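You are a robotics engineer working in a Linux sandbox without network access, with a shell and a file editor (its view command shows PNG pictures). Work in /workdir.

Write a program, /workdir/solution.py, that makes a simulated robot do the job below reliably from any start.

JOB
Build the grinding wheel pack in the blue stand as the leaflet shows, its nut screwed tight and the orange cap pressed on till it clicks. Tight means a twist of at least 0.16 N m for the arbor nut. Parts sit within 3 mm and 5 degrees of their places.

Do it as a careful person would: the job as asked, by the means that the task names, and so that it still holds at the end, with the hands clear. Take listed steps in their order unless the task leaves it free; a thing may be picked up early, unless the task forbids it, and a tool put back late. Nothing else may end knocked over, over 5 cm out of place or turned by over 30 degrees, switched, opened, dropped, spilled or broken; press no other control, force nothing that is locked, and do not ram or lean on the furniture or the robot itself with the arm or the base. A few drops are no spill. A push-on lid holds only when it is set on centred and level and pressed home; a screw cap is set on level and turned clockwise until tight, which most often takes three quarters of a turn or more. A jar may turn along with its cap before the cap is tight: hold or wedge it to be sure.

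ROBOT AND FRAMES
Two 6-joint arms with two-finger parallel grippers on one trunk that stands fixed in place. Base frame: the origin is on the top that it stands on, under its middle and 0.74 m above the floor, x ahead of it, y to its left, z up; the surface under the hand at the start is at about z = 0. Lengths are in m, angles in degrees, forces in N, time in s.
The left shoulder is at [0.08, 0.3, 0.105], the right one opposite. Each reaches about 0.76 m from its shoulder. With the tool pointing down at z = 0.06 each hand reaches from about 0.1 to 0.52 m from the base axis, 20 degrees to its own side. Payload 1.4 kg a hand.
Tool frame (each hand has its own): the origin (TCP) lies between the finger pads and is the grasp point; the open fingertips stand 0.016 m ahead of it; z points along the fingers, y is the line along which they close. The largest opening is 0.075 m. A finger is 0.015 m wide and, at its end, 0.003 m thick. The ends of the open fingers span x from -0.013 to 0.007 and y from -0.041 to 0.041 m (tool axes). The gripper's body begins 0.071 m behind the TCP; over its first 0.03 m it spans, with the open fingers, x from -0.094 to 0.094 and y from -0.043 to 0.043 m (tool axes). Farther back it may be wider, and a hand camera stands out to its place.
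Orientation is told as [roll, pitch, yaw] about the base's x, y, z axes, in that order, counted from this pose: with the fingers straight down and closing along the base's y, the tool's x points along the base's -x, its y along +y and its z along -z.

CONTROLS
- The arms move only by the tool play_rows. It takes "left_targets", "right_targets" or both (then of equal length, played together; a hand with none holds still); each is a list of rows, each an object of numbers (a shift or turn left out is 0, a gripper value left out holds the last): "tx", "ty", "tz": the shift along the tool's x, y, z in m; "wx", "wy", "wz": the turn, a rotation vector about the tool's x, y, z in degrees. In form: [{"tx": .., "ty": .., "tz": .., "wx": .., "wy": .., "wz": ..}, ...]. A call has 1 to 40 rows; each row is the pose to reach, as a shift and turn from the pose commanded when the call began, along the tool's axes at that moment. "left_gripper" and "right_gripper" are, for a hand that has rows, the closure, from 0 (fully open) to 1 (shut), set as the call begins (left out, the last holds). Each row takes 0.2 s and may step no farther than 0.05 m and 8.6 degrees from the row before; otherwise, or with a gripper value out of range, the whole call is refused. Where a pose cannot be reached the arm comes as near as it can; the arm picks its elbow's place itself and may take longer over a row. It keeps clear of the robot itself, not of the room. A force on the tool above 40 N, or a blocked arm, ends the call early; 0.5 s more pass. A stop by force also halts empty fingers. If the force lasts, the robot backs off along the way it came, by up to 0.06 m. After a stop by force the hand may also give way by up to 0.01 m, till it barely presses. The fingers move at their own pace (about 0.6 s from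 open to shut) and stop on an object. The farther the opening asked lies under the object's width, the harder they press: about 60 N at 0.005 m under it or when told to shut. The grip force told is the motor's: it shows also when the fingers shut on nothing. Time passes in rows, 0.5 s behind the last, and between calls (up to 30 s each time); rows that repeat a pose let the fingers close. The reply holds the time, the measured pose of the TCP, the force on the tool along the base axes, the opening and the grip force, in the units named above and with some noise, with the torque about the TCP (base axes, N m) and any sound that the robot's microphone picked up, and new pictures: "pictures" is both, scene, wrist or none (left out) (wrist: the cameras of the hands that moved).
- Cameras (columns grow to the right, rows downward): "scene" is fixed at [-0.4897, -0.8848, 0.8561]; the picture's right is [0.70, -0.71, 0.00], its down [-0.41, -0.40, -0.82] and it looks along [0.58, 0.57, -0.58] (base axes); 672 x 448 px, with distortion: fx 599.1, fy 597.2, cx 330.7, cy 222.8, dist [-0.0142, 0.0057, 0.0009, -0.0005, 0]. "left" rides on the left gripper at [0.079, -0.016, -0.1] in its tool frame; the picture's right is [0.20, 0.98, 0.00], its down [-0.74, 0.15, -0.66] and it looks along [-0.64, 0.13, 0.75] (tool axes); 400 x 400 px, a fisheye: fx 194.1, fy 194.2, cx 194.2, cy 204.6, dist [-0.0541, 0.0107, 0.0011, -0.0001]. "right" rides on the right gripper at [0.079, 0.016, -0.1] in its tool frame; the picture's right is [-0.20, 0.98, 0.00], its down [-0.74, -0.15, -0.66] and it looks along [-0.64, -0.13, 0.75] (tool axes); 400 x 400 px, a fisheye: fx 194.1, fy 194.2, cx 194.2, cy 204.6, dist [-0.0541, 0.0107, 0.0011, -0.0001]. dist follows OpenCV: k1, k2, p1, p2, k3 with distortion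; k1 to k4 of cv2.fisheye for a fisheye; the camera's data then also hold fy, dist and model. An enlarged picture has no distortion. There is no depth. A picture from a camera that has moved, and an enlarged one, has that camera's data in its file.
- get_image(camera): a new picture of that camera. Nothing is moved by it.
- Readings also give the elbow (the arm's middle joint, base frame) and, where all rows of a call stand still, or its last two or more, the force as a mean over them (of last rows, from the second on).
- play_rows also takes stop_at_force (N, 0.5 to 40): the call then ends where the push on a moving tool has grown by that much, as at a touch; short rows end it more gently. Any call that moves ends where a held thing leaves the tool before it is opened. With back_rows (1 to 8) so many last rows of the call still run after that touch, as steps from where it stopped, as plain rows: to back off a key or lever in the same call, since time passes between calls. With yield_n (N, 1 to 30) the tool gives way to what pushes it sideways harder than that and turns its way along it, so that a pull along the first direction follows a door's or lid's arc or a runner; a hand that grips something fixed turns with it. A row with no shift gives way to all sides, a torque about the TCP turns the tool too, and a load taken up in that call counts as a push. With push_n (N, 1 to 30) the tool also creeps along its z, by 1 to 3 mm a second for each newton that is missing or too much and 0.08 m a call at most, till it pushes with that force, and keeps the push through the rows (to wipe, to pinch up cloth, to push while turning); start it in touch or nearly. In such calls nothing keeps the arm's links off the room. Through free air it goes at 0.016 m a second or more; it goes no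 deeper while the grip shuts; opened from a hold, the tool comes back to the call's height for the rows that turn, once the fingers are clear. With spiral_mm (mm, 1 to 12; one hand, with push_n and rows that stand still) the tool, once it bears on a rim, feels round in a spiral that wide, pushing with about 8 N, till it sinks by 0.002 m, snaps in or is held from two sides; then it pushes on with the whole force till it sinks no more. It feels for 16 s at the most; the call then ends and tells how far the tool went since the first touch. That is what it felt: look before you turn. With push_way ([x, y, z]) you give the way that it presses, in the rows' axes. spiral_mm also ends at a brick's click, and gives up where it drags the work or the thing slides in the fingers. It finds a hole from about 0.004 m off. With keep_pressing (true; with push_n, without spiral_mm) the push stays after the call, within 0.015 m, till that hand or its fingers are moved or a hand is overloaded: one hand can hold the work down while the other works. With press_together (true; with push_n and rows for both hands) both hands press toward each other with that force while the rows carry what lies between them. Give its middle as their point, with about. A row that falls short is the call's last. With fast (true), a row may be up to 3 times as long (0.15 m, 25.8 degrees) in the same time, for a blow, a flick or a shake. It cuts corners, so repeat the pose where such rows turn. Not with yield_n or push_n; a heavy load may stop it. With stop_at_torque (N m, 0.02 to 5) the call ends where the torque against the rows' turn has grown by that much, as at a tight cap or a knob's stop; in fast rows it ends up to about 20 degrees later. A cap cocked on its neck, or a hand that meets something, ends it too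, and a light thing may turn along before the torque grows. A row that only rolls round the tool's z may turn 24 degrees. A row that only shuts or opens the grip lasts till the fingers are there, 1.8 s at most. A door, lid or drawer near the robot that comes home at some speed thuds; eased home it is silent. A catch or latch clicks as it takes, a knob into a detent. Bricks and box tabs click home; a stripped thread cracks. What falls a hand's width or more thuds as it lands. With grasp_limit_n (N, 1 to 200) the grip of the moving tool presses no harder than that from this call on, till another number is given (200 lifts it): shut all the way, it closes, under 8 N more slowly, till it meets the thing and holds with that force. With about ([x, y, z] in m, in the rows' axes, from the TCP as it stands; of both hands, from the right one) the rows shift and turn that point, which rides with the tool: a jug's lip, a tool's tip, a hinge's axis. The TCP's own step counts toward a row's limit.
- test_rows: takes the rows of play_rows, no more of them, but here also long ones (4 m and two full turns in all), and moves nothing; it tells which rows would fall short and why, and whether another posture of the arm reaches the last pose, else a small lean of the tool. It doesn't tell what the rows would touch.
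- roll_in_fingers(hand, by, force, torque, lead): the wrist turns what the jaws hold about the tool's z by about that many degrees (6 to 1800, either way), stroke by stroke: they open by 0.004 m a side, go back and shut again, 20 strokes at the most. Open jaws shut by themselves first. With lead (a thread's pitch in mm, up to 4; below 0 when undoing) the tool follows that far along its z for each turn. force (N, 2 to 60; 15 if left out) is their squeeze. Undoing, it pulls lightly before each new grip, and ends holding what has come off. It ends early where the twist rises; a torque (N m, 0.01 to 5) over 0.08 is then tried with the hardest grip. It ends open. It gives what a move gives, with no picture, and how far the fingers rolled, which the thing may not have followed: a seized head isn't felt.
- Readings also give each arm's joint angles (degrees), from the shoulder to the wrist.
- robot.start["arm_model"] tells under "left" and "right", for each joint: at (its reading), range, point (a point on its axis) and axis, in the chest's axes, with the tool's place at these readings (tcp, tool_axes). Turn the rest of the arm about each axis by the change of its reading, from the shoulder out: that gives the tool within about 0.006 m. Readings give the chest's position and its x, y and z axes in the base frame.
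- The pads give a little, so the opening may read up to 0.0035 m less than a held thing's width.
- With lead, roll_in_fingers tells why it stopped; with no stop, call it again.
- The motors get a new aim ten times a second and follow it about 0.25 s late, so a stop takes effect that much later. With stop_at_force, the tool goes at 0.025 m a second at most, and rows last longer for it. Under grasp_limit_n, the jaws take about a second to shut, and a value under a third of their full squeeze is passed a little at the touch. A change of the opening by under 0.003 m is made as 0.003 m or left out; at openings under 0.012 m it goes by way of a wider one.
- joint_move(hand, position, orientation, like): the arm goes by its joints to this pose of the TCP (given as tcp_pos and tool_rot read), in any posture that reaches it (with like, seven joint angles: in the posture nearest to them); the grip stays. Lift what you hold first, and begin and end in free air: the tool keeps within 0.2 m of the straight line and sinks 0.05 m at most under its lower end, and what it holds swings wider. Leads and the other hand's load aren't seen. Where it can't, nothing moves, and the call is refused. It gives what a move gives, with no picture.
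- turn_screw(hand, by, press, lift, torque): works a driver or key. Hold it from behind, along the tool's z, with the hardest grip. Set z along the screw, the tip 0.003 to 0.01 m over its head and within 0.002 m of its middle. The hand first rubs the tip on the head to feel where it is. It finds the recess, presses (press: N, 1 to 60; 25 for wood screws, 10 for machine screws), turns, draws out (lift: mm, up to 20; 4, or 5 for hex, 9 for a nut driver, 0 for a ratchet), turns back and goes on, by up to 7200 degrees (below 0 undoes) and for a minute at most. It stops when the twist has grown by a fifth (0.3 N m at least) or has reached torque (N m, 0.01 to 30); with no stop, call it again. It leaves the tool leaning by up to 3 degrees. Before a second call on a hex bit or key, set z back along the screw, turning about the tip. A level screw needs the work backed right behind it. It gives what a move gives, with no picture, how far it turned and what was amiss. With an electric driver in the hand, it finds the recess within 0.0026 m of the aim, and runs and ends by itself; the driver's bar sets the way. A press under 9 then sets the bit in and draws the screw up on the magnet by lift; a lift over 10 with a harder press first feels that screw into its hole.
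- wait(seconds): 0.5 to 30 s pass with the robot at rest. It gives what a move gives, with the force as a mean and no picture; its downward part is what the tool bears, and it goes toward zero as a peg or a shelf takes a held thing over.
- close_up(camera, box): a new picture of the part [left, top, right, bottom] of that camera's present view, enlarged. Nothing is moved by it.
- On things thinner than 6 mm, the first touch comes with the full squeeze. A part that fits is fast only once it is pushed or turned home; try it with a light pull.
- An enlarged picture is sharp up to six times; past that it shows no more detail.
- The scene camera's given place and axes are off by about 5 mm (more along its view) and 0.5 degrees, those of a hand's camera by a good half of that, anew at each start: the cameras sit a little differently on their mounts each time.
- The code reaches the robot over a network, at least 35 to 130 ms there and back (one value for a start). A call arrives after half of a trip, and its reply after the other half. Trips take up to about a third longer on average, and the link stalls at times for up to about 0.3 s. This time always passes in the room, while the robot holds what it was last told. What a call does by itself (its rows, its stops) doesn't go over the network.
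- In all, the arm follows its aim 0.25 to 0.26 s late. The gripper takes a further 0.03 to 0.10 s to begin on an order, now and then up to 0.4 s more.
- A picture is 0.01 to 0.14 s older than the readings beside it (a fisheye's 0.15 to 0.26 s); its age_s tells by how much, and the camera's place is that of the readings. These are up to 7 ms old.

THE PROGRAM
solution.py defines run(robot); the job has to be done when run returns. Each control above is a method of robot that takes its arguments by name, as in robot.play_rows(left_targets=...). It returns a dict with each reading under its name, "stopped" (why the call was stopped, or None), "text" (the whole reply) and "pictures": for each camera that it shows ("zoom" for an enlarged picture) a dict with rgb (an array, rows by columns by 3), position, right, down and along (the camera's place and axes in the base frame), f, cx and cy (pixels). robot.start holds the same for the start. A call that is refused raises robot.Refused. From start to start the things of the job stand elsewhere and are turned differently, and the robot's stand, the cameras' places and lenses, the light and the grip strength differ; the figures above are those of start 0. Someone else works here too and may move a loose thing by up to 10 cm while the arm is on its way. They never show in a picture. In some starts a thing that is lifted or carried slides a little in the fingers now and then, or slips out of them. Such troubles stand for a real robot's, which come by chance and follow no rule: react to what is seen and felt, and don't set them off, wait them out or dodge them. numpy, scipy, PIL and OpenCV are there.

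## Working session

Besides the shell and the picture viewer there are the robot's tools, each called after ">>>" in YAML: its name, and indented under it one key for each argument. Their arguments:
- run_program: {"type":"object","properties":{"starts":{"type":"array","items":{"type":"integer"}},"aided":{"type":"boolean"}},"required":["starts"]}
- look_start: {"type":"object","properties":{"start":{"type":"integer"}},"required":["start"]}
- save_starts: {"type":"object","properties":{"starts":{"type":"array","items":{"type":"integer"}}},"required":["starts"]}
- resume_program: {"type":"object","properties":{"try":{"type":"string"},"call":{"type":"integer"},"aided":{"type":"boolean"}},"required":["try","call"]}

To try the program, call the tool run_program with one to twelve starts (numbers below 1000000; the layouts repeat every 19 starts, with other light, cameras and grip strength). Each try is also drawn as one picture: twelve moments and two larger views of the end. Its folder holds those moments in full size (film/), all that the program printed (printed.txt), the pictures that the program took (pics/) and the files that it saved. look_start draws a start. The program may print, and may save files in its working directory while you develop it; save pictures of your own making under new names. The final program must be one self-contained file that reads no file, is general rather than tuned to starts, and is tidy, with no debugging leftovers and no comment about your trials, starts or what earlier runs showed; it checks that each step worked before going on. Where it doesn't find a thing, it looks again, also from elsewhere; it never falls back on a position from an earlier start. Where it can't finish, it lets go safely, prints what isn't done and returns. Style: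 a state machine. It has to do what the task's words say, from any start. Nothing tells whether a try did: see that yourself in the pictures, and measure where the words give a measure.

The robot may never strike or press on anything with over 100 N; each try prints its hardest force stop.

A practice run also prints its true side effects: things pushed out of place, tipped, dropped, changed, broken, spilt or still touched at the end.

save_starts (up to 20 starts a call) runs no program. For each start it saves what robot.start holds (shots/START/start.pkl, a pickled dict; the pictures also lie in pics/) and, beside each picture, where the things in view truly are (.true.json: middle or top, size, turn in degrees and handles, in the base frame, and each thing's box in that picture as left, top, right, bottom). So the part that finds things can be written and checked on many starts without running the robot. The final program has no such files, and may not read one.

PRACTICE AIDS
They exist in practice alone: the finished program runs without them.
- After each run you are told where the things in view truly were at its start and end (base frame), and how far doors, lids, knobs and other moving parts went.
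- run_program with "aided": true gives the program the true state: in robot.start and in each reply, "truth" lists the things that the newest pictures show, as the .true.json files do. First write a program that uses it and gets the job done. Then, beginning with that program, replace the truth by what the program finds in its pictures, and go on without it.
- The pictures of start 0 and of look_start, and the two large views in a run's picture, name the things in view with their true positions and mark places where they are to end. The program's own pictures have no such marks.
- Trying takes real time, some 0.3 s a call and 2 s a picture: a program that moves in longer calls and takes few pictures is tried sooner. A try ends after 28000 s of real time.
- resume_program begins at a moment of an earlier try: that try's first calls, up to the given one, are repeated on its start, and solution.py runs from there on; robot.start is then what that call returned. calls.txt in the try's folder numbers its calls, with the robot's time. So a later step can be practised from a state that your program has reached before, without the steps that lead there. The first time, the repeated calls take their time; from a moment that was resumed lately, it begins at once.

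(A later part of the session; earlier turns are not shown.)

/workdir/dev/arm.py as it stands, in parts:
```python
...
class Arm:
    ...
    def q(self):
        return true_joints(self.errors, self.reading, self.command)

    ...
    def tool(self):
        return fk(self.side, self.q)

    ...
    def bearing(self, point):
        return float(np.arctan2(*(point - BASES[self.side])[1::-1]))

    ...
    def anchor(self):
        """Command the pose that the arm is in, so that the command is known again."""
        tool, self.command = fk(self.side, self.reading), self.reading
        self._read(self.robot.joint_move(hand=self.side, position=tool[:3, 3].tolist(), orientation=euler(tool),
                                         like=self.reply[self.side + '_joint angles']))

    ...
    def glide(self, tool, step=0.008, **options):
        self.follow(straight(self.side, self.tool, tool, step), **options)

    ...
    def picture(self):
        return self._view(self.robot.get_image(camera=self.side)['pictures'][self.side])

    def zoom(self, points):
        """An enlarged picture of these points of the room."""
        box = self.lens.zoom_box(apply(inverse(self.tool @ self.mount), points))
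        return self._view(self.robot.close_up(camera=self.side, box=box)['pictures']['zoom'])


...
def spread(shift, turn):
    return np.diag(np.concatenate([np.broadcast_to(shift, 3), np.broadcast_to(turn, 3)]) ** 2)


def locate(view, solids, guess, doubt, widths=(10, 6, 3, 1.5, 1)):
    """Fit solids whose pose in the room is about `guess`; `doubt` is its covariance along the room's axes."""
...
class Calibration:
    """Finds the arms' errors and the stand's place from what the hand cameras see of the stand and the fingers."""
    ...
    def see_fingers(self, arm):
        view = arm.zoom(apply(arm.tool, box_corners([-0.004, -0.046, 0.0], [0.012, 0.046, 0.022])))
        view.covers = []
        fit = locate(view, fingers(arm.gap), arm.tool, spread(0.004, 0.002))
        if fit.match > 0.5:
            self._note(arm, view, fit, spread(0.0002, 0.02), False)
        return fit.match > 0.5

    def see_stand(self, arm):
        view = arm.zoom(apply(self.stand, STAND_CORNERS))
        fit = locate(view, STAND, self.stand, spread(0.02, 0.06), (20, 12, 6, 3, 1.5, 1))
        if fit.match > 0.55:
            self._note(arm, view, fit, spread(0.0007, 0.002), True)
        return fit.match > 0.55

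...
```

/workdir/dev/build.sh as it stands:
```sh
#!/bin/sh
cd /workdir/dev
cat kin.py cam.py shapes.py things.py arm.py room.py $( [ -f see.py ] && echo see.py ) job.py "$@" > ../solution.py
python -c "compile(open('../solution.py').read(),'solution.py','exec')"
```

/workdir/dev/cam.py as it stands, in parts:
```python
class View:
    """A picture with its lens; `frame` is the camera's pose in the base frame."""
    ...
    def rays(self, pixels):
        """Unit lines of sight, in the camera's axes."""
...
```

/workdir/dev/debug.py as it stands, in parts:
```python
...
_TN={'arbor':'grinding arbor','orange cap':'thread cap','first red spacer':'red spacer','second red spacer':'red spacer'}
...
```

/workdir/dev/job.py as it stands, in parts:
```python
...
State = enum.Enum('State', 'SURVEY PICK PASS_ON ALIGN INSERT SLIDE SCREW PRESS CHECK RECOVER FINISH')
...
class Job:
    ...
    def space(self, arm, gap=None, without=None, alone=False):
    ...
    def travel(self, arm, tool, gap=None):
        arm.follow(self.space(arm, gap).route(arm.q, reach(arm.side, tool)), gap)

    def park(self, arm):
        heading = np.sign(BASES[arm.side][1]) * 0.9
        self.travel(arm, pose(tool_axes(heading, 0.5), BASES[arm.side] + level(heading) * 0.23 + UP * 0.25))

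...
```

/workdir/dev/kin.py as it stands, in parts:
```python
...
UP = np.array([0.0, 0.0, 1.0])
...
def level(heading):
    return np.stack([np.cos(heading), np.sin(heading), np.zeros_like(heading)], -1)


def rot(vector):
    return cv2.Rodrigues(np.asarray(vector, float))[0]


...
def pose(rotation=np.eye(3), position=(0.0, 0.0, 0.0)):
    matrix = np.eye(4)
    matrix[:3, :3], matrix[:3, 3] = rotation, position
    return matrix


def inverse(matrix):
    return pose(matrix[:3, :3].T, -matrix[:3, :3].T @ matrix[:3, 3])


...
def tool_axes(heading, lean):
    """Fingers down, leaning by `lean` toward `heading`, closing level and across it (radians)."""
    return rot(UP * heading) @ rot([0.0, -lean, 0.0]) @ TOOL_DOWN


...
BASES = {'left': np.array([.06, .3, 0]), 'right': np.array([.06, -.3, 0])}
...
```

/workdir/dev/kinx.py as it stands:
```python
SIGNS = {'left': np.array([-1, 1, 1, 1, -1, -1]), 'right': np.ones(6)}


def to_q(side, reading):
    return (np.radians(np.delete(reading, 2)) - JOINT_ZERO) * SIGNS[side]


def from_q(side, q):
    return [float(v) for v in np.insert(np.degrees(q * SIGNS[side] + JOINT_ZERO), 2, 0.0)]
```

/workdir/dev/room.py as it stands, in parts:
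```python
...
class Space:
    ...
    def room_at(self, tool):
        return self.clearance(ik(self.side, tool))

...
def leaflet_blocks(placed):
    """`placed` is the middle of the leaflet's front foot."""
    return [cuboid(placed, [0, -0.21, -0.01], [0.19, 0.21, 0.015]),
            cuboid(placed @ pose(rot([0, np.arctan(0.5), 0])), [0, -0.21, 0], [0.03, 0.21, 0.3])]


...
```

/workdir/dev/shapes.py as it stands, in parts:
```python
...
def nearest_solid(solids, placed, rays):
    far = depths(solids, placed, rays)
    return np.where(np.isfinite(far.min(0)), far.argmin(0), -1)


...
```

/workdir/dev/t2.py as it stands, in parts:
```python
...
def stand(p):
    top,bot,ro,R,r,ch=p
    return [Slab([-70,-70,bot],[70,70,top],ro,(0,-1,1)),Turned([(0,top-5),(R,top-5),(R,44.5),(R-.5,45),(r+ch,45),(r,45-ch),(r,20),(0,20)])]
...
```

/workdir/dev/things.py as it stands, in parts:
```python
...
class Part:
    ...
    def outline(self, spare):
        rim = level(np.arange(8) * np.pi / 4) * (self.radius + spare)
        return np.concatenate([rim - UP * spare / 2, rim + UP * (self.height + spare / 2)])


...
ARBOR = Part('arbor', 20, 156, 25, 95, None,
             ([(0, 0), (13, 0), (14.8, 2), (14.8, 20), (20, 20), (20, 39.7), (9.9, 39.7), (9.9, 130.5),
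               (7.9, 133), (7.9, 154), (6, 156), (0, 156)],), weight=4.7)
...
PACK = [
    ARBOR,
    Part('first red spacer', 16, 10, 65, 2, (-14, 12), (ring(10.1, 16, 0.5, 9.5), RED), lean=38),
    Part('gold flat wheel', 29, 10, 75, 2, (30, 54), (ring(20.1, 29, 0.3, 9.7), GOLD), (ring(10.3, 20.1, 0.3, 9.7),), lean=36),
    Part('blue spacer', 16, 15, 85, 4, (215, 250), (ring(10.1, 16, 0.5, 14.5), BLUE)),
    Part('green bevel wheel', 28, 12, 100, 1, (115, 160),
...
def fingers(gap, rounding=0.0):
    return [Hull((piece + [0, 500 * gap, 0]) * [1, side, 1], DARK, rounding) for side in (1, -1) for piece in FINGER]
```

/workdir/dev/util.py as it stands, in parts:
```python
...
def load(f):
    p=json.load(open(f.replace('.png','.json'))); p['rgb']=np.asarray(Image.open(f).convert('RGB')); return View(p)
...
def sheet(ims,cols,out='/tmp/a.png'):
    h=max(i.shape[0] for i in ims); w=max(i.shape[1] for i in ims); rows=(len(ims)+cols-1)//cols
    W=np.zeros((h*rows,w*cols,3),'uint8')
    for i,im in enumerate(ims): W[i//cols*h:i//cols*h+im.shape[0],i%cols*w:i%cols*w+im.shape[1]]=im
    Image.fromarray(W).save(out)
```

```bash
cd /workdir/dev; cat > x3.py <<'E'

def _survey2(s):
    V=[]
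    def keep(tag,arm,v):
        V.append(dict(tag=tag,side=arm.side if arm else 'scene',png=cv2.imencode('.png',v.rgb)[1],d={k:x for k,x in v.__dict__.items() if k not in('rgb','tone','covers')},gap=arm.gap if arm else 0,mount=arm.mount if arm else 0))
    for arm in s.arms:
        arm.glide(pose(tool_axes(0,.35),arm.tool[:3,3]+UP*.11),.02,free=False); arm.anchor()
    def go(arm,h,r,z,lean):
        h*=np.sign(BASES[arm.side][1]); s.travel(arm,pose(tool_axes(h,lean),BASES[arm.side]+level(h)*r+UP*z))
    for arm in s.arms: go(arm,-.65,.22,.22,.35)
    for arm in s.arms: keep('first',arm,arm.picture())
    for arm in s.arms: s.park(arm); arm.picture()
    keep('scene',None,View(s.robot.get_image(camera='scene')['pictures']['scene']))
    T=_G['truth']; P=lambda t:pose(rot(UP*np.radians(t['yaw']+90)),[*t['centre'][:2],0])
    s.furniture=leaflet_blocks(P(T['leaflet'][0])@pose(position=[-.096,0,0]))
    C=Calibration(s.arms,P(T['arbor stand'][0]))
    for arm in s.arms:
        b=arm.bearing(C.stand[:3,3]); r=np.linalg.norm(C.stand[:3,3]-BASES[arm.side])
        for db,out,z,turn,lean in ((.25,.22,.21,-.5,.4),(-.2,.25,.21,.5,.35),(0,.2,.2,0,.22),(0,r-.06,.22,0,.75),(0,r-.01,.2,0,.7 if r>.48 else .5)):
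            t=pose(tool_axes(b+turn,lean),BASES[arm.side]+level(b+db)*out+UP*z)
            if s.space(arm).room_at(t)>.005: s.travel(arm,t); (C.see_fingers(arm) if lean<.45 else 0); C.see_stand(arm)
        s.park(arm)
    for arm in s.arms:
        for k,(h,r,z,lean) in enumerate(((.7,.24,.22,.35),(0,.24,.22,.35),(-.65,.24,.22,.35),(-1.25,.24,.22,.35),(-1.1,.19,.15,0.),(.5,.19,.15,0.))):
            go(arm,h,r,z,lean); keep('sweep%d'%k,arm,arm.picture())
            for n,ts in T.items():
                for t in ts:
                    c=np.array(t['centre']); p=[p for p in PACK if _TN.get(p.name,p.name)==n]
                    if p and c[1]*BASES[arm.side][1]>0 and abs(arm.bearing(c)-arm.q[0])<(.42 if k<4 else .9) and (k<4)==(np.hypot(*(c-BASES[arm.side])[:2])>.19):
                        keep(('zoom',PACK.index(p[0]),t),arm,arm.zoom(p[0].outline(.02)+c-UP*p[0].height/2))
        s.park(arm)
    pickle.dump((V,T),open('views.pkl','wb'))
    return State.FINISH
Job.survey=_survey2
E
./build.sh debug.py x3.py
```

```text
(no output)
```

>>> run_program:
  starts: [4,5,6,7,9,11,12,16,18]
  aided: true

```text
start 4: the program ran to its end; ended at 117 s after 79 calls; force stops 0; side effects: none; picture: runs/020_start4/film.png
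truly, at the start (base frame, m): arbor stand middle [0.29, -0.151, 0.023], turned -88.0 degrees; grinding arbor middle [0.366, -0.486, 0.087], turned -93.0 degrees; red spacer middle [0.194, -0.506, 0.005], turned -120.0 degrees; gold flat wheel middle [0.085, -0.1, 0.005], turned 69.0 degrees; blue spacer middle [0.408, -0.268, 0.014], turned -7.0 degrees; green bevel wheel middle [0.363, 0.155, 0.014], turned -90.0 degrees; red spacer middle [0.347, -0.318, 0.013], turned 43.0 degrees; purple cup wheel middle [0.158, 0.081, 0.009], turned -132.0 degrees; yellow spacer middle [0.299, -0.457, 0.019], turned 162.0 degrees; brass washer middle [0.567, 0.101, 0.004], turned -74.0 degrees; arbor nut middle [0.362, 0.013, 0.014], turned -89.0 degrees; thread cap middle [0.2, -0.334, 0.008], turned -139.0 degrees; duster middle [0.286, 0.342, 0.023], its own corners [[0.331, 0.38, 0.001], [0.387, 0.284, 0.002], [0.283, 0.356, 0.058], [0.262, 0.445, 0.001]], 23% lying open; spacer board middle [0.328, -0.398, 0.015], turned -93.0 degrees; leaflet middle [0.554, -0.178, 0.133], turned -90.0 degrees; wheel board middle [0.32, 0.07, 0.007], turned -90.0 degrees
truly, at the end (base frame, m): arbor stand middle [0.29, -0.151, 0.023], turned -88.0 degrees; grinding arbor middle [0.366, -0.486, 0.087], turned -93.0 degrees; red spacer middle [0.194, -0.506, 0.005], turned -120.0 degrees; gold flat wheel middle [0.085, -0.1, 0.005], turned 69.0 degrees; blue spacer middle [0.408, -0.268, 0.014], turned -7.0 degrees; green bevel wheel middle [0.363, 0.155, 0.014], turned -90.0 degrees; red spacer middle [0.347, -0.318, 0.013], turned 43.0 degrees; purple cup wheel middle [0.158, 0.081, 0.009], turned -132.0 degrees; yellow spacer middle [0.299, -0.457, 0.019], turned 162.0 degrees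; brass washer middle [0.567, 0.101, 0.004], turned -74.0 degrees; arbor nut middle [0.362, 0.013, 0.014], turned -89.0 degrees; thread cap middle [0.2, -0.334, 0.008], turned -139.0 degrees; spacer board middle [0.328, -0.398, 0.015], turned -93.0 degrees; duster middle [0.286, 0.342, 0.023], its own corners [[0.331, 0.38, 0.001], [0.387, 0.284, 0.002], [0.283, 0.356, 0.058], [0.262, 0.445, 0.001]], 23% lying open
calls 79 cpu 9

start 5: the program ran to its end; ended at 122 s after 81 calls; force stops 0; side effects: none; picture: runs/020_start5/film.png
truly, at the start (base frame, m): arbor stand middle [0.29, 0.13, 0.023], turned -90.0 degrees; grinding arbor middle [0.363, -0.195, 0.087], turned -90.0 degrees; red spacer middle [0.251, -0.176, 0.013], turned 111.0 degrees; gold flat wheel middle [0.237, 0.328, 0.013], turned -71.0 degrees; blue spacer middle [0.367, 0.028, 0.013], turned 98.0 degrees; green bevel wheel middle [0.362, 0.455, 0.014], turned -90.0 degrees; red spacer middle [0.515, -0.13, 0.005], turned -150.0 degrees; purple cup wheel middle [0.372, 0.255, 0.017], turned -62.0 degrees; yellow spacer middle [0.07, -0.114, 0.011], turned -91.0 degrees; brass washer middle [0.346, 0.335, 0.012], turned 152.0 degrees; arbor nut middle [0.241, 0.463, 0.014], turned 104.0 degrees; thread cap middle [0.284, -0.248, 0.012], turned -76.0 degrees; wheel board middle [0.32, 0.37, 0.007], turned -90.0 degrees; leaflet middle [0.551, 0.145, 0.133], turned -88.0 degrees; spacer board middle [0.32, -0.11, 0.015], turned -90.0 degrees; duster middle [0.286, 0.642, 0.023], its own corners [[0.331, 0.68, 0.001], [0.387, 0.584, 0.002], [0.283, 0.656, 0.058], [0.262, 0.745, 0.001]], 23% lying open
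truly, at the end (base frame, m): arbor stand middle [0.29, 0.13, 0.023], turned -90.0 degrees; grinding arbor middle [0.363, -0.195, 0.087], turned -90.0 degrees; red spacer middle [0.251, -0.176, 0.013], turned 111.0 degrees; gold flat wheel middle [0.237, 0.328, 0.013], turned -71.0 degrees; blue spacer middle [0.367, 0.028, 0.013], turned 98.0 degrees; green bevel wheel middle [0.362, 0.455, 0.014], turned -90.0 degrees; red spacer middle [0.515, -0.13, 0.005], turned -150.0 degrees; purple cup wheel middle [0.372, 0.255, 0.017], turned -62.0 degrees; yellow spacer middle [0.07, -0.114, 0.011], turned -91.0 degrees; brass washer middle [0.346, 0.335, 0.012], turned 152.0 degrees; arbor nut middle [0.241, 0.463, 0.014], turned 104.0 degrees; thread cap middle [0.284, -0.248, 0.012], turned -76.0 degrees; duster middle [0.286, 0.642, 0.023], its own corners [[0.331, 0.68, 0.001], [0.387, 0.584, 0.002], [0.283, 0.656, 0.058], [0.262, 0.745, 0.001]], 23% lying open; wheel board middle [0.32, 0.37, 0.007], turned -90.0 degrees; spacer board middle [0.32, -0.11, 0.015], turned -90.0 degrees
calls 81 cpu 8

start 6: the program ran to its end; ended at 124 s after 82 calls; force stops 0; side effects: none; picture: runs/020_start6/film.png
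truly, at the start (base frame, m): arbor stand middle [0.248, -0.101, 0.023], turned -90.0 degrees; grinding arbor middle [0.298, -0.463, 0.087], turned -89.0 degrees; red spacer middle [0.297, -0.521, 0.009], turned 14.0 degrees; gold flat wheel middle [0.332, 0.037, 0.013], turned -23.0 degrees; blue spacer middle [0.153, -0.285, 0.012], turned -67.0 degrees; green bevel wheel middle [0.309, 0.213, 0.014], turned -92.0 degrees; red spacer middle [0.355, -0.38, 0.009], turned -105.0 degrees; purple cup wheel middle [0.477, 0.153, 0.009], turned 69.0 degrees; yellow spacer middle [0.413, -0.451, 0.011], turned -77.0 degrees; brass washer middle [0.062, 0.143, 0.004], turned -52.0 degrees; arbor nut middle [0.185, 0.221, 0.014], turned -113.0 degrees; thread cap middle [0.261, -0.218, 0.008], turned 5.0 degrees; spacer board middle [0.255, -0.378, 0.015], turned -89.0 degrees; leaflet middle [0.519, -0.116, 0.133], turned -92.0 degrees; duster middle [0.236, 0.392, 0.023], its own corners [[0.281, 0.43, 0.001], [0.337, 0.334, 0.002], [0.233, 0.406, 0.058], [0.212, 0.495, 0.001]], 23% lying open; wheel board middle [0.264, 0.129, 0.007], turned -92.0 degrees
truly, at the end (base frame, m): arbor stand middle [0.248, -0.101, 0.023], turned -90.0 degrees; grinding arbor middle [0.298, -0.463, 0.087], turned -89.0 degrees; red spacer middle [0.297, -0.521, 0.009], turned 14.0 degrees; gold flat wheel middle [0.332, 0.037, 0.013], turned -23.0 degrees; blue spacer middle [0.153, -0.285, 0.012], turned -67.0 degrees; green bevel wheel middle [0.309, 0.213, 0.014], turned -92.0 degrees; red spacer middle [0.355, -0.38, 0.009], turned -105.0 degrees; purple cup wheel middle [0.477, 0.153, 0.009], turned 69.0 degrees; yellow spacer middle [0.413, -0.451, 0.011], turned -77.0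 degrees; arbor nut middle [0.185, 0.221, 0.014], turned -113.0 degrees; thread cap middle [0.261, -0.218, 0.008], turned 5.0 degrees; duster middle [0.236, 0.392, 0.023], its own corners [[0.281, 0.43, 0.001], [0.337, 0.334, 0.002], [0.233, 0.406, 0.058], [0.212, 0.495, 0.001]], 23% lying open; spacer board middle [0.255, -0.378, 0.015], turned -89.0 degrees; wheel board middle [0.264, 0.129, 0.007], turned -92.0 degrees
calls 82 cpu 10

start 7: the program ran to its end; ended at 117 s after 79 calls; force stops 0; side effects: none; picture: runs/020_start7/film.png
truly, at the start (base frame, m): arbor stand middle [0.28, 0.025, 0.023], turned -82.0 degrees; grinding arbor middle [0.363, -0.295, 0.087], turned -90.0 degrees; gold flat wheel middle [0.152, 0.2, 0.005], turned 3.0 degrees; blue spacer middle [0.407, -0.172, 0.016], turned 88.0 degrees; green bevel wheel middle [0.336, 0.351, 0.014], turned -83.0 degrees; red spacer middle [0.282, -0.403, 0.005], turned -23.0 degrees; purple cup wheel middle [0.524, 0.406, 0.009], turned -15.0 degrees; yellow spacer middle [0.305, -0.347, 0.017], turned -39.0 degrees; brass washer middle [0.445, 0.332, 0.004], turned -46.0 degrees; arbor nut middle [0.152, 0.399, 0.006], turned 112.0 degrees; thread cap middle [0.07, -0.154, 0.008], turned 145.0 degrees; wheel board middle [0.304, 0.262, 0.007], turned -83.0 degrees; spacer board middle [0.32, -0.21, 0.015], turned -90.0 degrees; duster middle [0.286, 0.542, 0.023], its own corners [[0.331, 0.58, 0.001], [0.387, 0.484, 0.002], [0.283, 0.556, 0.058], [0.262, 0.645, 0.001]], 23% lying open; leaflet middle [0.582, 0.05, 0.133], turned -90.0 degrees
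truly, at the end (base frame, m): arbor stand middle [0.28, 0.025, 0.023], turned -82.0 degrees; grinding arbor middle [0.363, -0.295, 0.087], turned -90.0 degrees; gold flat wheel middle [0.152, 0.2, 0.005], turned 3.0 degrees; blue spacer middle [0.407, -0.172, 0.016], turned 88.0 degrees; green bevel wheel middle [0.336, 0.351, 0.014], turned -83.0 degrees; red spacer middle [0.282, -0.403, 0.005], turned -23.0 degrees; purple cup wheel middle [0.524, 0.406, 0.009], turned -15.0 degrees; yellow spacer middle [0.305, -0.347, 0.017], turned -39.0 degrees; brass washer middle [0.445, 0.332, 0.004], turned -46.0 degrees; arbor nut middle [0.152, 0.399, 0.006], turned 112.0 degrees; thread cap middle [0.07, -0.154, 0.008], turned 145.0 degrees; duster middle [0.286, 0.542, 0.023], its own corners [[0.331, 0.58, 0.001], [0.387, 0.484, 0.002], [0.283, 0.556, 0.058], [0.262, 0.645, 0.001]], 23% lying open; wheel board middle [0.304, 0.262, 0.007], turned -83.0 degrees; spacer board middle [0.32, -0.21, 0.015], turned -90.0 degrees
calls 79 cpu 10

start 9: the program ran to its end; ended at 118 s after 79 calls; force stops 0; side effects: none; picture: runs/020_start9/film.png
truly, at the start (base frame, m): arbor stand middle [0.282, -0.077, 0.023], turned -93.0 degrees; grinding arbor middle [0.366, -0.384, 0.087], turned -85.0 degrees; red spacer middle [0.237, -0.308, 0.013], turned 51.0 degrees; gold flat wheel middle [0.377, 0.117, 0.013], turned -180.0 degrees; blue spacer middle [0.337, -0.251, 0.016], turned -146.0 degrees; green bevel wheel middle [0.379, 0.245, 0.014], turned -95.0 degrees; red spacer middle [0.236, -0.381, 0.013], turned 136.0 degrees; purple cup wheel middle [0.283, 0.303, 0.015], turned 177.0 degrees; yellow spacer middle [0.154, -0.5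, 0.011], turned -125.0 degrees; brass washer middle [0.396, -0.034, 0.004], turned -89.0 degrees; arbor nut middle [0.263, 0.031, 0.012], turned -92.0 degrees; thread cap middle [0.403, -0.202, 0.013], turned 46.0 degrees; spacer board middle [0.316, -0.303, 0.015], turned -85.0 degrees; wheel board middle [0.33, 0.164, 0.007], turned -95.0 degrees; duster middle [0.286, 0.442, 0.023], its own corners [[0.331, 0.48, 0.001], [0.387, 0.384, 0.002], [0.283, 0.456, 0.058], [0.262, 0.545, 0.001]], 23% lying open; leaflet middle [0.572, -0.095, 0.133], turned -91.0 degrees
truly, at the end (base frame, m): arbor stand middle [0.282, -0.077, 0.023], turned -93.0 degrees; grinding arbor middle [0.366, -0.384, 0.087], turned -85.0 degrees; red spacer middle [0.237, -0.308, 0.013], turned 51.0 degrees; gold flat wheel middle [0.377, 0.117, 0.013], turned -180.0 degrees; blue spacer middle [0.337, -0.251, 0.016], turned -146.0 degrees; green bevel wheel middle [0.379, 0.245, 0.014], turned -95.0 degrees; red spacer middle [0.236, -0.381, 0.013], turned 136.0 degrees; purple cup wheel middle [0.283, 0.303, 0.015], turned 177.0 degrees; yellow spacer middle [0.154, -0.5, 0.011], turned -125.0 degrees; brass washer middle [0.396, -0.034, 0.004], turned -89.0 degrees; thread cap middle [0.403, -0.202, 0.013], turned 46.0 degrees; duster middle [0.286, 0.442, 0.023], its own corners [[0.331, 0.48, 0.001], [0.387, 0.384, 0.002], [0.283, 0.456, 0.058], [0.262, 0.545, 0.001]], 23% lying open; spacer board middle [0.316, -0.303, 0.015], turned -85.0 degrees; wheel board middle [0.33, 0.164, 0.007], turned -95.0 degrees
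calls 79 cpu 9

start 11: the program ran to its end; ended at 119 s after 79 calls; force stops 0; side effects: none; picture: runs/020_start11/film.png
truly, at the start (base frame, m): arbor stand middle [0.293, -0.179, 0.023], turned -90.0 degrees; grinding arbor middle [0.354, -0.494, 0.087], turned -94.0 degrees; red spacer middle [0.177, -0.373, 0.005], turned 158.0 degrees; gold flat wheel middle [0.373, -0.042, 0.013], turned 7.0 degrees; blue spacer middle [0.165, -0.439, 0.008], turned -37.0 degrees; green bevel wheel middle [0.363, 0.155, 0.014], turned -90.0 degrees; red spacer middle [0.288, -0.648, 0.005], turned 27.0 degrees; purple cup wheel middle [0.111, -0.097, 0.009], turned 176.0 degrees; yellow spacer middle [0.391, -0.295, 0.019], turned -69.0 degrees; brass washer middle [0.094, 0.098, 0.004], turned -94.0 degrees; arbor nut middle [0.563, 0.131, 0.006], turned -109.0 degrees; duster middle [0.286, 0.342, 0.023], its own corners [[0.331, 0.38, 0.001], [0.387, 0.284, 0.002], [0.283, 0.356, 0.058], [0.262, 0.445, 0.001]], 23% lying open; spacer board middle [0.317, -0.406, 0.015], turned -94.0 degrees; leaflet middle [0.573, -0.162, 0.133], turned -87.0 degrees; wheel board middle [0.32, 0.07, 0.007], turned -90.0 degrees
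truly, at the end (base frame, m): arbor stand middle [0.293, -0.179, 0.023], turned -90.0 degrees; grinding arbor middle [0.354, -0.494, 0.087], turned -94.0 degrees; red spacer middle [0.177, -0.373, 0.005], turned 158.0 degrees; blue spacer middle [0.165, -0.439, 0.008], turned -37.0 degrees; green bevel wheel middle [0.363, 0.155, 0.014], turned -90.0 degrees; red spacer middle [0.288, -0.648, 0.005], turned 27.0 degrees; yellow spacer middle [0.391, -0.295, 0.019], turned -69.0 degrees; arbor nut middle [0.563, 0.131, 0.006], turned -109.0 degrees; spacer board middle [0.317, -0.406, 0.015], turned -94.0 degrees; duster middle [0.286, 0.342, 0.023], its own corners [[0.331, 0.38, 0.001], [0.387, 0.284, 0.002], [0.283, 0.356, 0.058], [0.262, 0.445, 0.001]], 23% lying open
calls 79 cpu 10

start 12: the program ran to its end; ended at 118 s after 81 calls; force stops 0; side effects: none; picture: runs/020_start12/film.png
truly, at the start (base frame, m): arbor stand middle [0.295, 0.012, 0.023], turned -88.0 degrees; grinding arbor middle [0.363, -0.295, 0.087], turned -90.0 degrees; red spacer middle [0.479, -0.233, 0.005], turned -108.0 degrees; gold flat wheel middle [0.114, 0.152, 0.005], turned 170.0 degrees; blue spacer middle [0.244, -0.353, 0.012], turned 24.0 degrees; green bevel wheel middle [0.368, 0.338, 0.014], turned -90.0 degrees; red spacer middle [0.411, -0.405, 0.005], turned 126.0 degrees; purple cup wheel middle [0.38, 0.183, 0.017], turned 2.0 degrees; yellow spacer middle [0.223, -0.168, 0.016], turned 96.0 degrees; brass washer middle [0.495, 0.406, 0.004], turned 43.0 degrees; arbor nut middle [0.292, 0.193, 0.014], turned -32.0 degrees; thread cap middle [0.422, -0.145, 0.008], turned -118.0 degrees; wheel board middle [0.326, 0.253, 0.007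], turned -90.0 degrees; spacer board middle [0.32, -0.21, 0.015], turned -90.0 degrees; duster middle [0.286, 0.542, 0.023], its own corners [[0.331, 0.58, 0.001], [0.387, 0.484, 0.002], [0.283, 0.556, 0.058], [0.262, 0.645, 0.001]], 23% lying open; leaflet middle [0.583, 0.022, 0.133], turned -95.0 degrees
truly, at the end (base frame, m): arbor stand middle [0.295, 0.012, 0.023], turned -88.0 degrees; grinding arbor middle [0.363, -0.295, 0.087], turned -90.0 degrees; red spacer middle [0.479, -0.233, 0.005], turned -108.0 degrees; gold flat wheel middle [0.114, 0.152, 0.005], turned 170.0 degrees; blue spacer middle [0.244, -0.353, 0.012], turned 24.0 degrees; green bevel wheel middle [0.368, 0.338, 0.014], turned -90.0 degrees; red spacer middle [0.411, -0.405, 0.005], turned 126.0 degrees; purple cup wheel middle [0.38, 0.183, 0.017], turned 2.0 degrees; brass washer middle [0.495, 0.406, 0.004], turned 43.0 degrees; arbor nut middle [0.292, 0.193, 0.014], turned -32.0 degrees; thread cap middle [0.422, -0.145, 0.008], turned -118.0 degrees; duster middle [0.286, 0.542, 0.023], its own corners [[0.331, 0.58, 0.001], [0.387, 0.484, 0.002], [0.283, 0.556, 0.058], [0.262, 0.645, 0.001]], 23% lying open; wheel board middle [0.326, 0.253, 0.007], turned -90.0 degrees; spacer board middle [0.32, -0.21, 0.015], turned -90.0 degrees
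calls 81 cpu 10

start 16: the program ran to its end; ended at 119 s after 80 calls; force stops 0; side effects: none; picture: runs/020_start16/film.png
truly, at the start (base frame, m): arbor stand middle [0.287, -0.168, 0.023], turned -86.0 degrees; grinding arbor middle [0.363, -0.495, 0.087], turned -90.0 degrees; red spacer middle [0.22, -0.435, 0.009], turned 99.0 degrees; gold flat wheel middle [0.235, 0.162, 0.013], turned 116.0 degrees; blue spacer middle [0.282, -0.381, 0.016], turned -164.0 degrees; green bevel wheel middle [0.362, 0.155, 0.014], turned -90.0 degrees; red spacer middle [0.412, -0.227, 0.005], turned -50.0 degrees; purple cup wheel middle [0.135, 0.014, 0.009], turned 132.0 degrees; yellow spacer middle [0.359, -0.552, 0.015], turned -96.0 degrees; brass washer middle [0.421, -0.047, 0.009], turned -91.0 degrees; arbor nut middle [0.506, 0.169, 0.006], turned 139.0 degrees; thread cap middle [0.191, -0.286, 0.008], turned -36.0 degrees; duster middle [0.286, 0.342, 0.023], its own corners [[0.331, 0.38, 0.001], [0.387, 0.284, 0.002], [0.283, 0.356, 0.058], [0.262, 0.445, 0.001]], 23% lying open; spacer board middle [0.32, -0.41, 0.015], turned -90.0 degrees; leaflet middle [0.575, -0.164, 0.133], turned -91.0 degrees; wheel board middle [0.32, 0.07, 0.007], turned -90.0 degrees
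truly, at the end (base frame, m): arbor stand middle [0.287, -0.168, 0.023], turned -86.0 degrees; grinding arbor middle [0.363, -0.495, 0.087], turned -90.0 degrees; red spacer middle [0.22, -0.435, 0.009], turned 99.0 degrees; gold flat wheel middle [0.235, 0.162, 0.013], turned 116.0 degrees; blue spacer middle [0.282, -0.381, 0.016], turned -164.0 degrees; green bevel wheel middle [0.362, 0.155, 0.014], turned -90.0 degrees; red spacer middle [0.412, -0.227, 0.005], turned -50.0 degrees; purple cup wheel middle [0.135, 0.014, 0.009], turned 132.0 degrees; yellow spacer middle [0.359, -0.552, 0.015], turned -96.0 degrees; brass washer middle [0.421, -0.047, 0.009], turned -91.0 degrees; arbor nut middle [0.506, 0.169, 0.006], turned 139.0 degrees; thread cap middle [0.191, -0.286, 0.008], turned -36.0 degrees; duster middle [0.286, 0.342, 0.023], its own corners [[0.331, 0.38, 0.001], [0.387, 0.284, 0.002], [0.283, 0.356, 0.058], [0.262, 0.445, 0.001]], 23% lying open; spacer board middle [0.32, -0.41, 0.015], turned -90.0 degrees
calls 80 cpu 10

start 18: the program ran to its end; ended at 117 s after 80 calls; force stops 0; side effects: none; picture: runs/020_start18/film.png
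truly, at the start (base frame, m): arbor stand middle [0.284, 0.113, 0.023], turned -94.0 degrees; grinding arbor middle [0.363, -0.195, 0.087], turned -90.0 degrees; red spacer middle [0.239, -0.286, 0.005], turned -64.0 degrees; gold flat wheel middle [0.314, 0.297, 0.013], turned 25.0 degrees; blue spacer middle [0.571, -0.129, 0.008], turned 160.0 degrees; green bevel wheel middle [0.363, 0.455, 0.014], turned -90.0 degrees; red spacer middle [0.174, -0.06, 0.005], turned -8.0 degrees; purple cup wheel middle [0.162, 0.332, 0.009], turned 86.0 degrees; yellow spacer middle [0.401, -0.074, 0.019], turned -23.0 degrees; brass washer middle [0.392, 0.334, 0.012], turned 37.0 degrees; arbor nut middle [0.487, 0.39, 0.006], turned 172.0 degrees; thread cap middle [0.336, -0.297, 0.008], turned 89.0 degrees; wheel board middle [0.32, 0.37, 0.007], turned -90.0 degrees; spacer board middle [0.32, -0.11, 0.015], turned -90.0 degrees; leaflet middle [0.582, 0.125, 0.133], turned -87.0 degrees; duster middle [0.286, 0.642, 0.023], its own corners [[0.331, 0.68, 0.001], [0.387, 0.584, 0.002], [0.283, 0.656, 0.058], [0.262, 0.745, 0.001]], 23% lying open
truly, at the end (base frame, m): arbor stand middle [0.284, 0.113, 0.023], turned -94.0 degrees; grinding arbor middle [0.363, -0.195, 0.087], turned -90.0 degrees; red spacer middle [0.239, -0.286, 0.005], turned -64.0 degrees; gold flat wheel middle [0.314, 0.297, 0.013], turned 25.0 degrees; green bevel wheel middle [0.363, 0.455, 0.014], turned -90.0 degrees; purple cup wheel middle [0.162, 0.332, 0.009], turned 86.0 degrees; yellow spacer middle [0.401, -0.074, 0.019], turned -23.0 degrees; brass washer middle [0.392, 0.334, 0.012], turned 37.0 degrees; arbor nut middle [0.487, 0.39, 0.006], turned 172.0 degrees; thread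 cap middle [0.336, -0.297, 0.008], turned 89.0 degrees; duster middle [0.286, 0.642, 0.023], its own corners [[0.331, 0.68, 0.001], [0.387, 0.584, 0.002], [0.283, 0.656, 0.058], [0.262, 0.745, 0.001]], 23% lying open; wheel board middle [0.32, 0.37, 0.007], turned -90.0 degrees; spacer board middle [0.32, -0.11, 0.015], turned -90.0 degrees
calls 80 cpu 10
```

```bash
cd /workdir/dev; cat >> util.py <<'E'
def views(pat):
    for d in sorted(glob.glob(_d+'/../runs/'+pat)):
        V,T=pickle.load(open(d+'/views.pkl','rb')); out=[]
        for e in V:
            v=View.__new__(View); v.__dict__.update(e['d']); v.rgb=cv2.imdecode(e['png'],1); v.tone=cv2.GaussianBlur(v.rgb.astype(np.float32),(0,0),.9)
            v.covers=[(fingers(e['gap'],1.0),inverse(e['mount']))] if e['side']!='scene' else []; v.tag=e['tag']; v.side=e['side']; out.append(v)
        yield d.split('start')[-1],out,T
E
python - <<'E'
from util import *
ims=[]
for s,V,T in views('020_start11'):
    ims+=[v.rgb[::-1,::-1] for v in V if isinstance(v.tag,str) and v.tag.startswith('sweep')]
sheet(ims,4)
import colorsys
R={}
for s,V,T in views('020*'):
    for v in V:
        if v.tag[0]=='zoom':
            p=PACK[v.tag[1]]; t=v.tag[2]; g=pose(position=np.array(t['centre'])-UP*p.height/2)
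            f=locate(v,p.solids,g,spread([.008,.008,.005],.01 if p is ARBOR else .3))
            yy,xx=np.mgrid[0:v.size[1]:4,0:v.size[0]:4]; px=np.c_[xx.ravel(),yy.ravel()]
            m=nearest_solid(p.solids,inverse(v.frame)@f.placed,v.rays(px))==0
            c=np.median(v.tone[px[m,1],px[m,0]],0) if m.any() else np.zeros(3); h=colorsys.rgb_to_hsv(*c/255)
            R.setdefault(p.name,[]).append('%s:%.2f%s h%d s%.2f v%d'%(s,f.match,'!' if abs(np.degrees(np.arccos(f.placed[2,2]))-t['tilt'])>4 else '',h[0]*360,h[1],h[2]*255))
for k in R: print(k,' | '.join(R[k]))
E
```

```text
arbor nut 11:0.70 h238 s0.06 v10 | 11:0.81 h104 s0.05 v23 | 12:0.76 h347 s0.04 v37 | 16:0.71 h246 s0.09 v27 | 16:0.74 h247 s0.10 v28 | 18:0.79 h191 s0.11 v32 | 4:0.80 h250 s0.06 v60 | 5:0.77 h7 s0.15 v16 | 6:0.39! h30 s0.15 v19 | 7:0.58! h213 s0.14 v46 | 9:0.73 h227 s0.09 v43 | 9:0.70 h260 s0.04 v57
green bevel wheel 11:0.85 h131 s0.68 v100 | 12:0.87 h131 s0.64 v136 | 16:0.85 h133 s0.68 v110 | 18:0.86 h134 s0.65 v144 | 4:0.83 h132 s0.64 v128 | 5:0.88 h127 s0.67 v93 | 6:0.88 h124 s0.66 v104 | 6:0.92 h123 s0.69 v78 | 7:0.88 h132 s0.68 v114 | 9:0.86 h131 s0.64 v139
brass washer 11:0.63 h41 s0.88 v95 | 12:0.78 h39 s0.91 v84 | 16:0.82 h42 s0.81 v99 | 18:0.71 h42 s0.90 v78 | 4:0.76 h38 s0.90 v73 | 4:0.79 h38 s0.90 v72 | 5:0.76 h34 s0.94 v74 | 6:0.45 h44 s0.79 v238 | 7:0.72 h41 s0.91 v70 | 9:0.76 h39 s0.87 v121
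arbor 11:0.74 h146 s0.01 v120 | 12:0.55 h29 s0.11 v144 | 16:0.68 h204 s0.10 v114 | 18:0.65 h58 s0.07 v116 | 18:0.56 h59 s0.07 v117 | 4:0.55 h40 s0.06 v129 | 5:0.64 h43 s0.09 v111 | 5:0.58 h36 s0.09 v109 | 6:0.59 h36 s0.13 v133 | 7:0.56 h135 s0.02 v116 | 9:0.64 h47 s0.03 v115
first red spacer 11:0.94 h3 s0.82 v130 | 11:0.82 h2 s0.71 v209 | 12:0.94 h3 s0.88 v216 | 12:0.95 h3 s0.86 v171 | 12:0.94 h3 s0.87 v220 | 16:0.83 h358 s0.59 v182 | 16:0.92 h1 s0.83 v146 | 18:0.91 h3 s0.80 v201 | 18:0.89 h3 s0.65 v193 | 4:0.89 h2 s0.61 v193 | 4:0.89 h1 s0.86 v183 | 5:0.28! h6 s0.40 v91 | 5:0.88 h2 s0.86 v191 | 5:0.96 h4 s0.85 v87 | 6:0.92 h3 s0.85 v107 | 6:0.92 h3 s0.94 v156 | 7:0.89 h2 s0.81 v183 | 7:0.91 h2 s0.73 v173 | 9:0.87 h1 s0.70 v210 | 9:0.89 h1 s0.67 v215
yellow spacer 11:0.95 h52 s0.90 v175 | 12:0.79 h51 s0.77 v253 | 16:0.88 h54 s0.90 v134 | 18:0.93 h51 s0.85 v170 | 4:0.92 h52 s0.84 v193 | 5:0.85 h49 s0.82 v200 | 6:0.95 h51 s0.98 v133 | 6:0.93 h51 s0.98 v129 | 7:0.91 h54 s0.92 v167
gold flat wheel 11:0.85 h42 s0.79 v204 | 12:0.79 h42 s0.79 v209 | 16:0.83 h40 s0.82 v167 | 18:0.90 h45 s0.77 v187 | 4:0.84 h40 s0.79 v204 | 5:0.85 h38 s0.82 v202 | 6:0.86 h41 s0.81 v214 | 7:0.76 h41 s0.82 v179 | 9:0.86 h41 s0.79 v216
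purple cup wheel 11:0.78 h278 s0.60 v140 | 12:0.79 h284 s0.55 v201 | 12:0.82 h284 s0.55 v175 | 16:0.79 h278 s0.59 v151 | 18:0.76 h273 s0.56 v160 | 4:0.67 h278 s0.58 v152 | 5:0.78 h291 s0.58 v101 | 6:0.79 h291 s0.58 v98 | 6:0.81 h292 s0.57 v101 | 7:0.83 h280 s0.60 v112 | 9:0.82 h284 s0.58 v129
orange cap 11:0.82 h25 s0.77 v243 | 12:0.59! h32 s0.86 v254 | 12:0.66! h30 s0.86 v253 | 16:0.85 h24 s0.69 v232 | 18:0.75 h28 s0.84 v253 | 4:0.95! h26 s0.61 v247 | 5:0.72 h26 s0.91 v233 | 5:0.80 h25 s0.94 v216 | 6:0.80 h26 s0.84 v200 | 6:0.77 h26 s0.91 v210 | 7:0.85 h25 s0.73 v205 | 9:0.81 h26 s0.88 v228 | 9:0.84 h26 s0.88 v226
blue spacer 11:0.88 h228 s0.68 v181 | 12:0.93 h227 s0.70 v177 | 16:0.88 h227 s0.75 v183 | 16:0.89 h226 s0.78 v172 | 18:0.94 h224 s0.88 v109 | 18:0.93 h232 s0.67 v83 | 4:0.93 h225 s0.81 v178 | 5:0.85 h225 s0.78 v108 | 6:0.89 h224 s0.73 v176 | 7:0.91 h224 s0.80 v133 | 7:0.91 h225 s0.80 v127 | 9:0.91 h223 s0.75 v188
```

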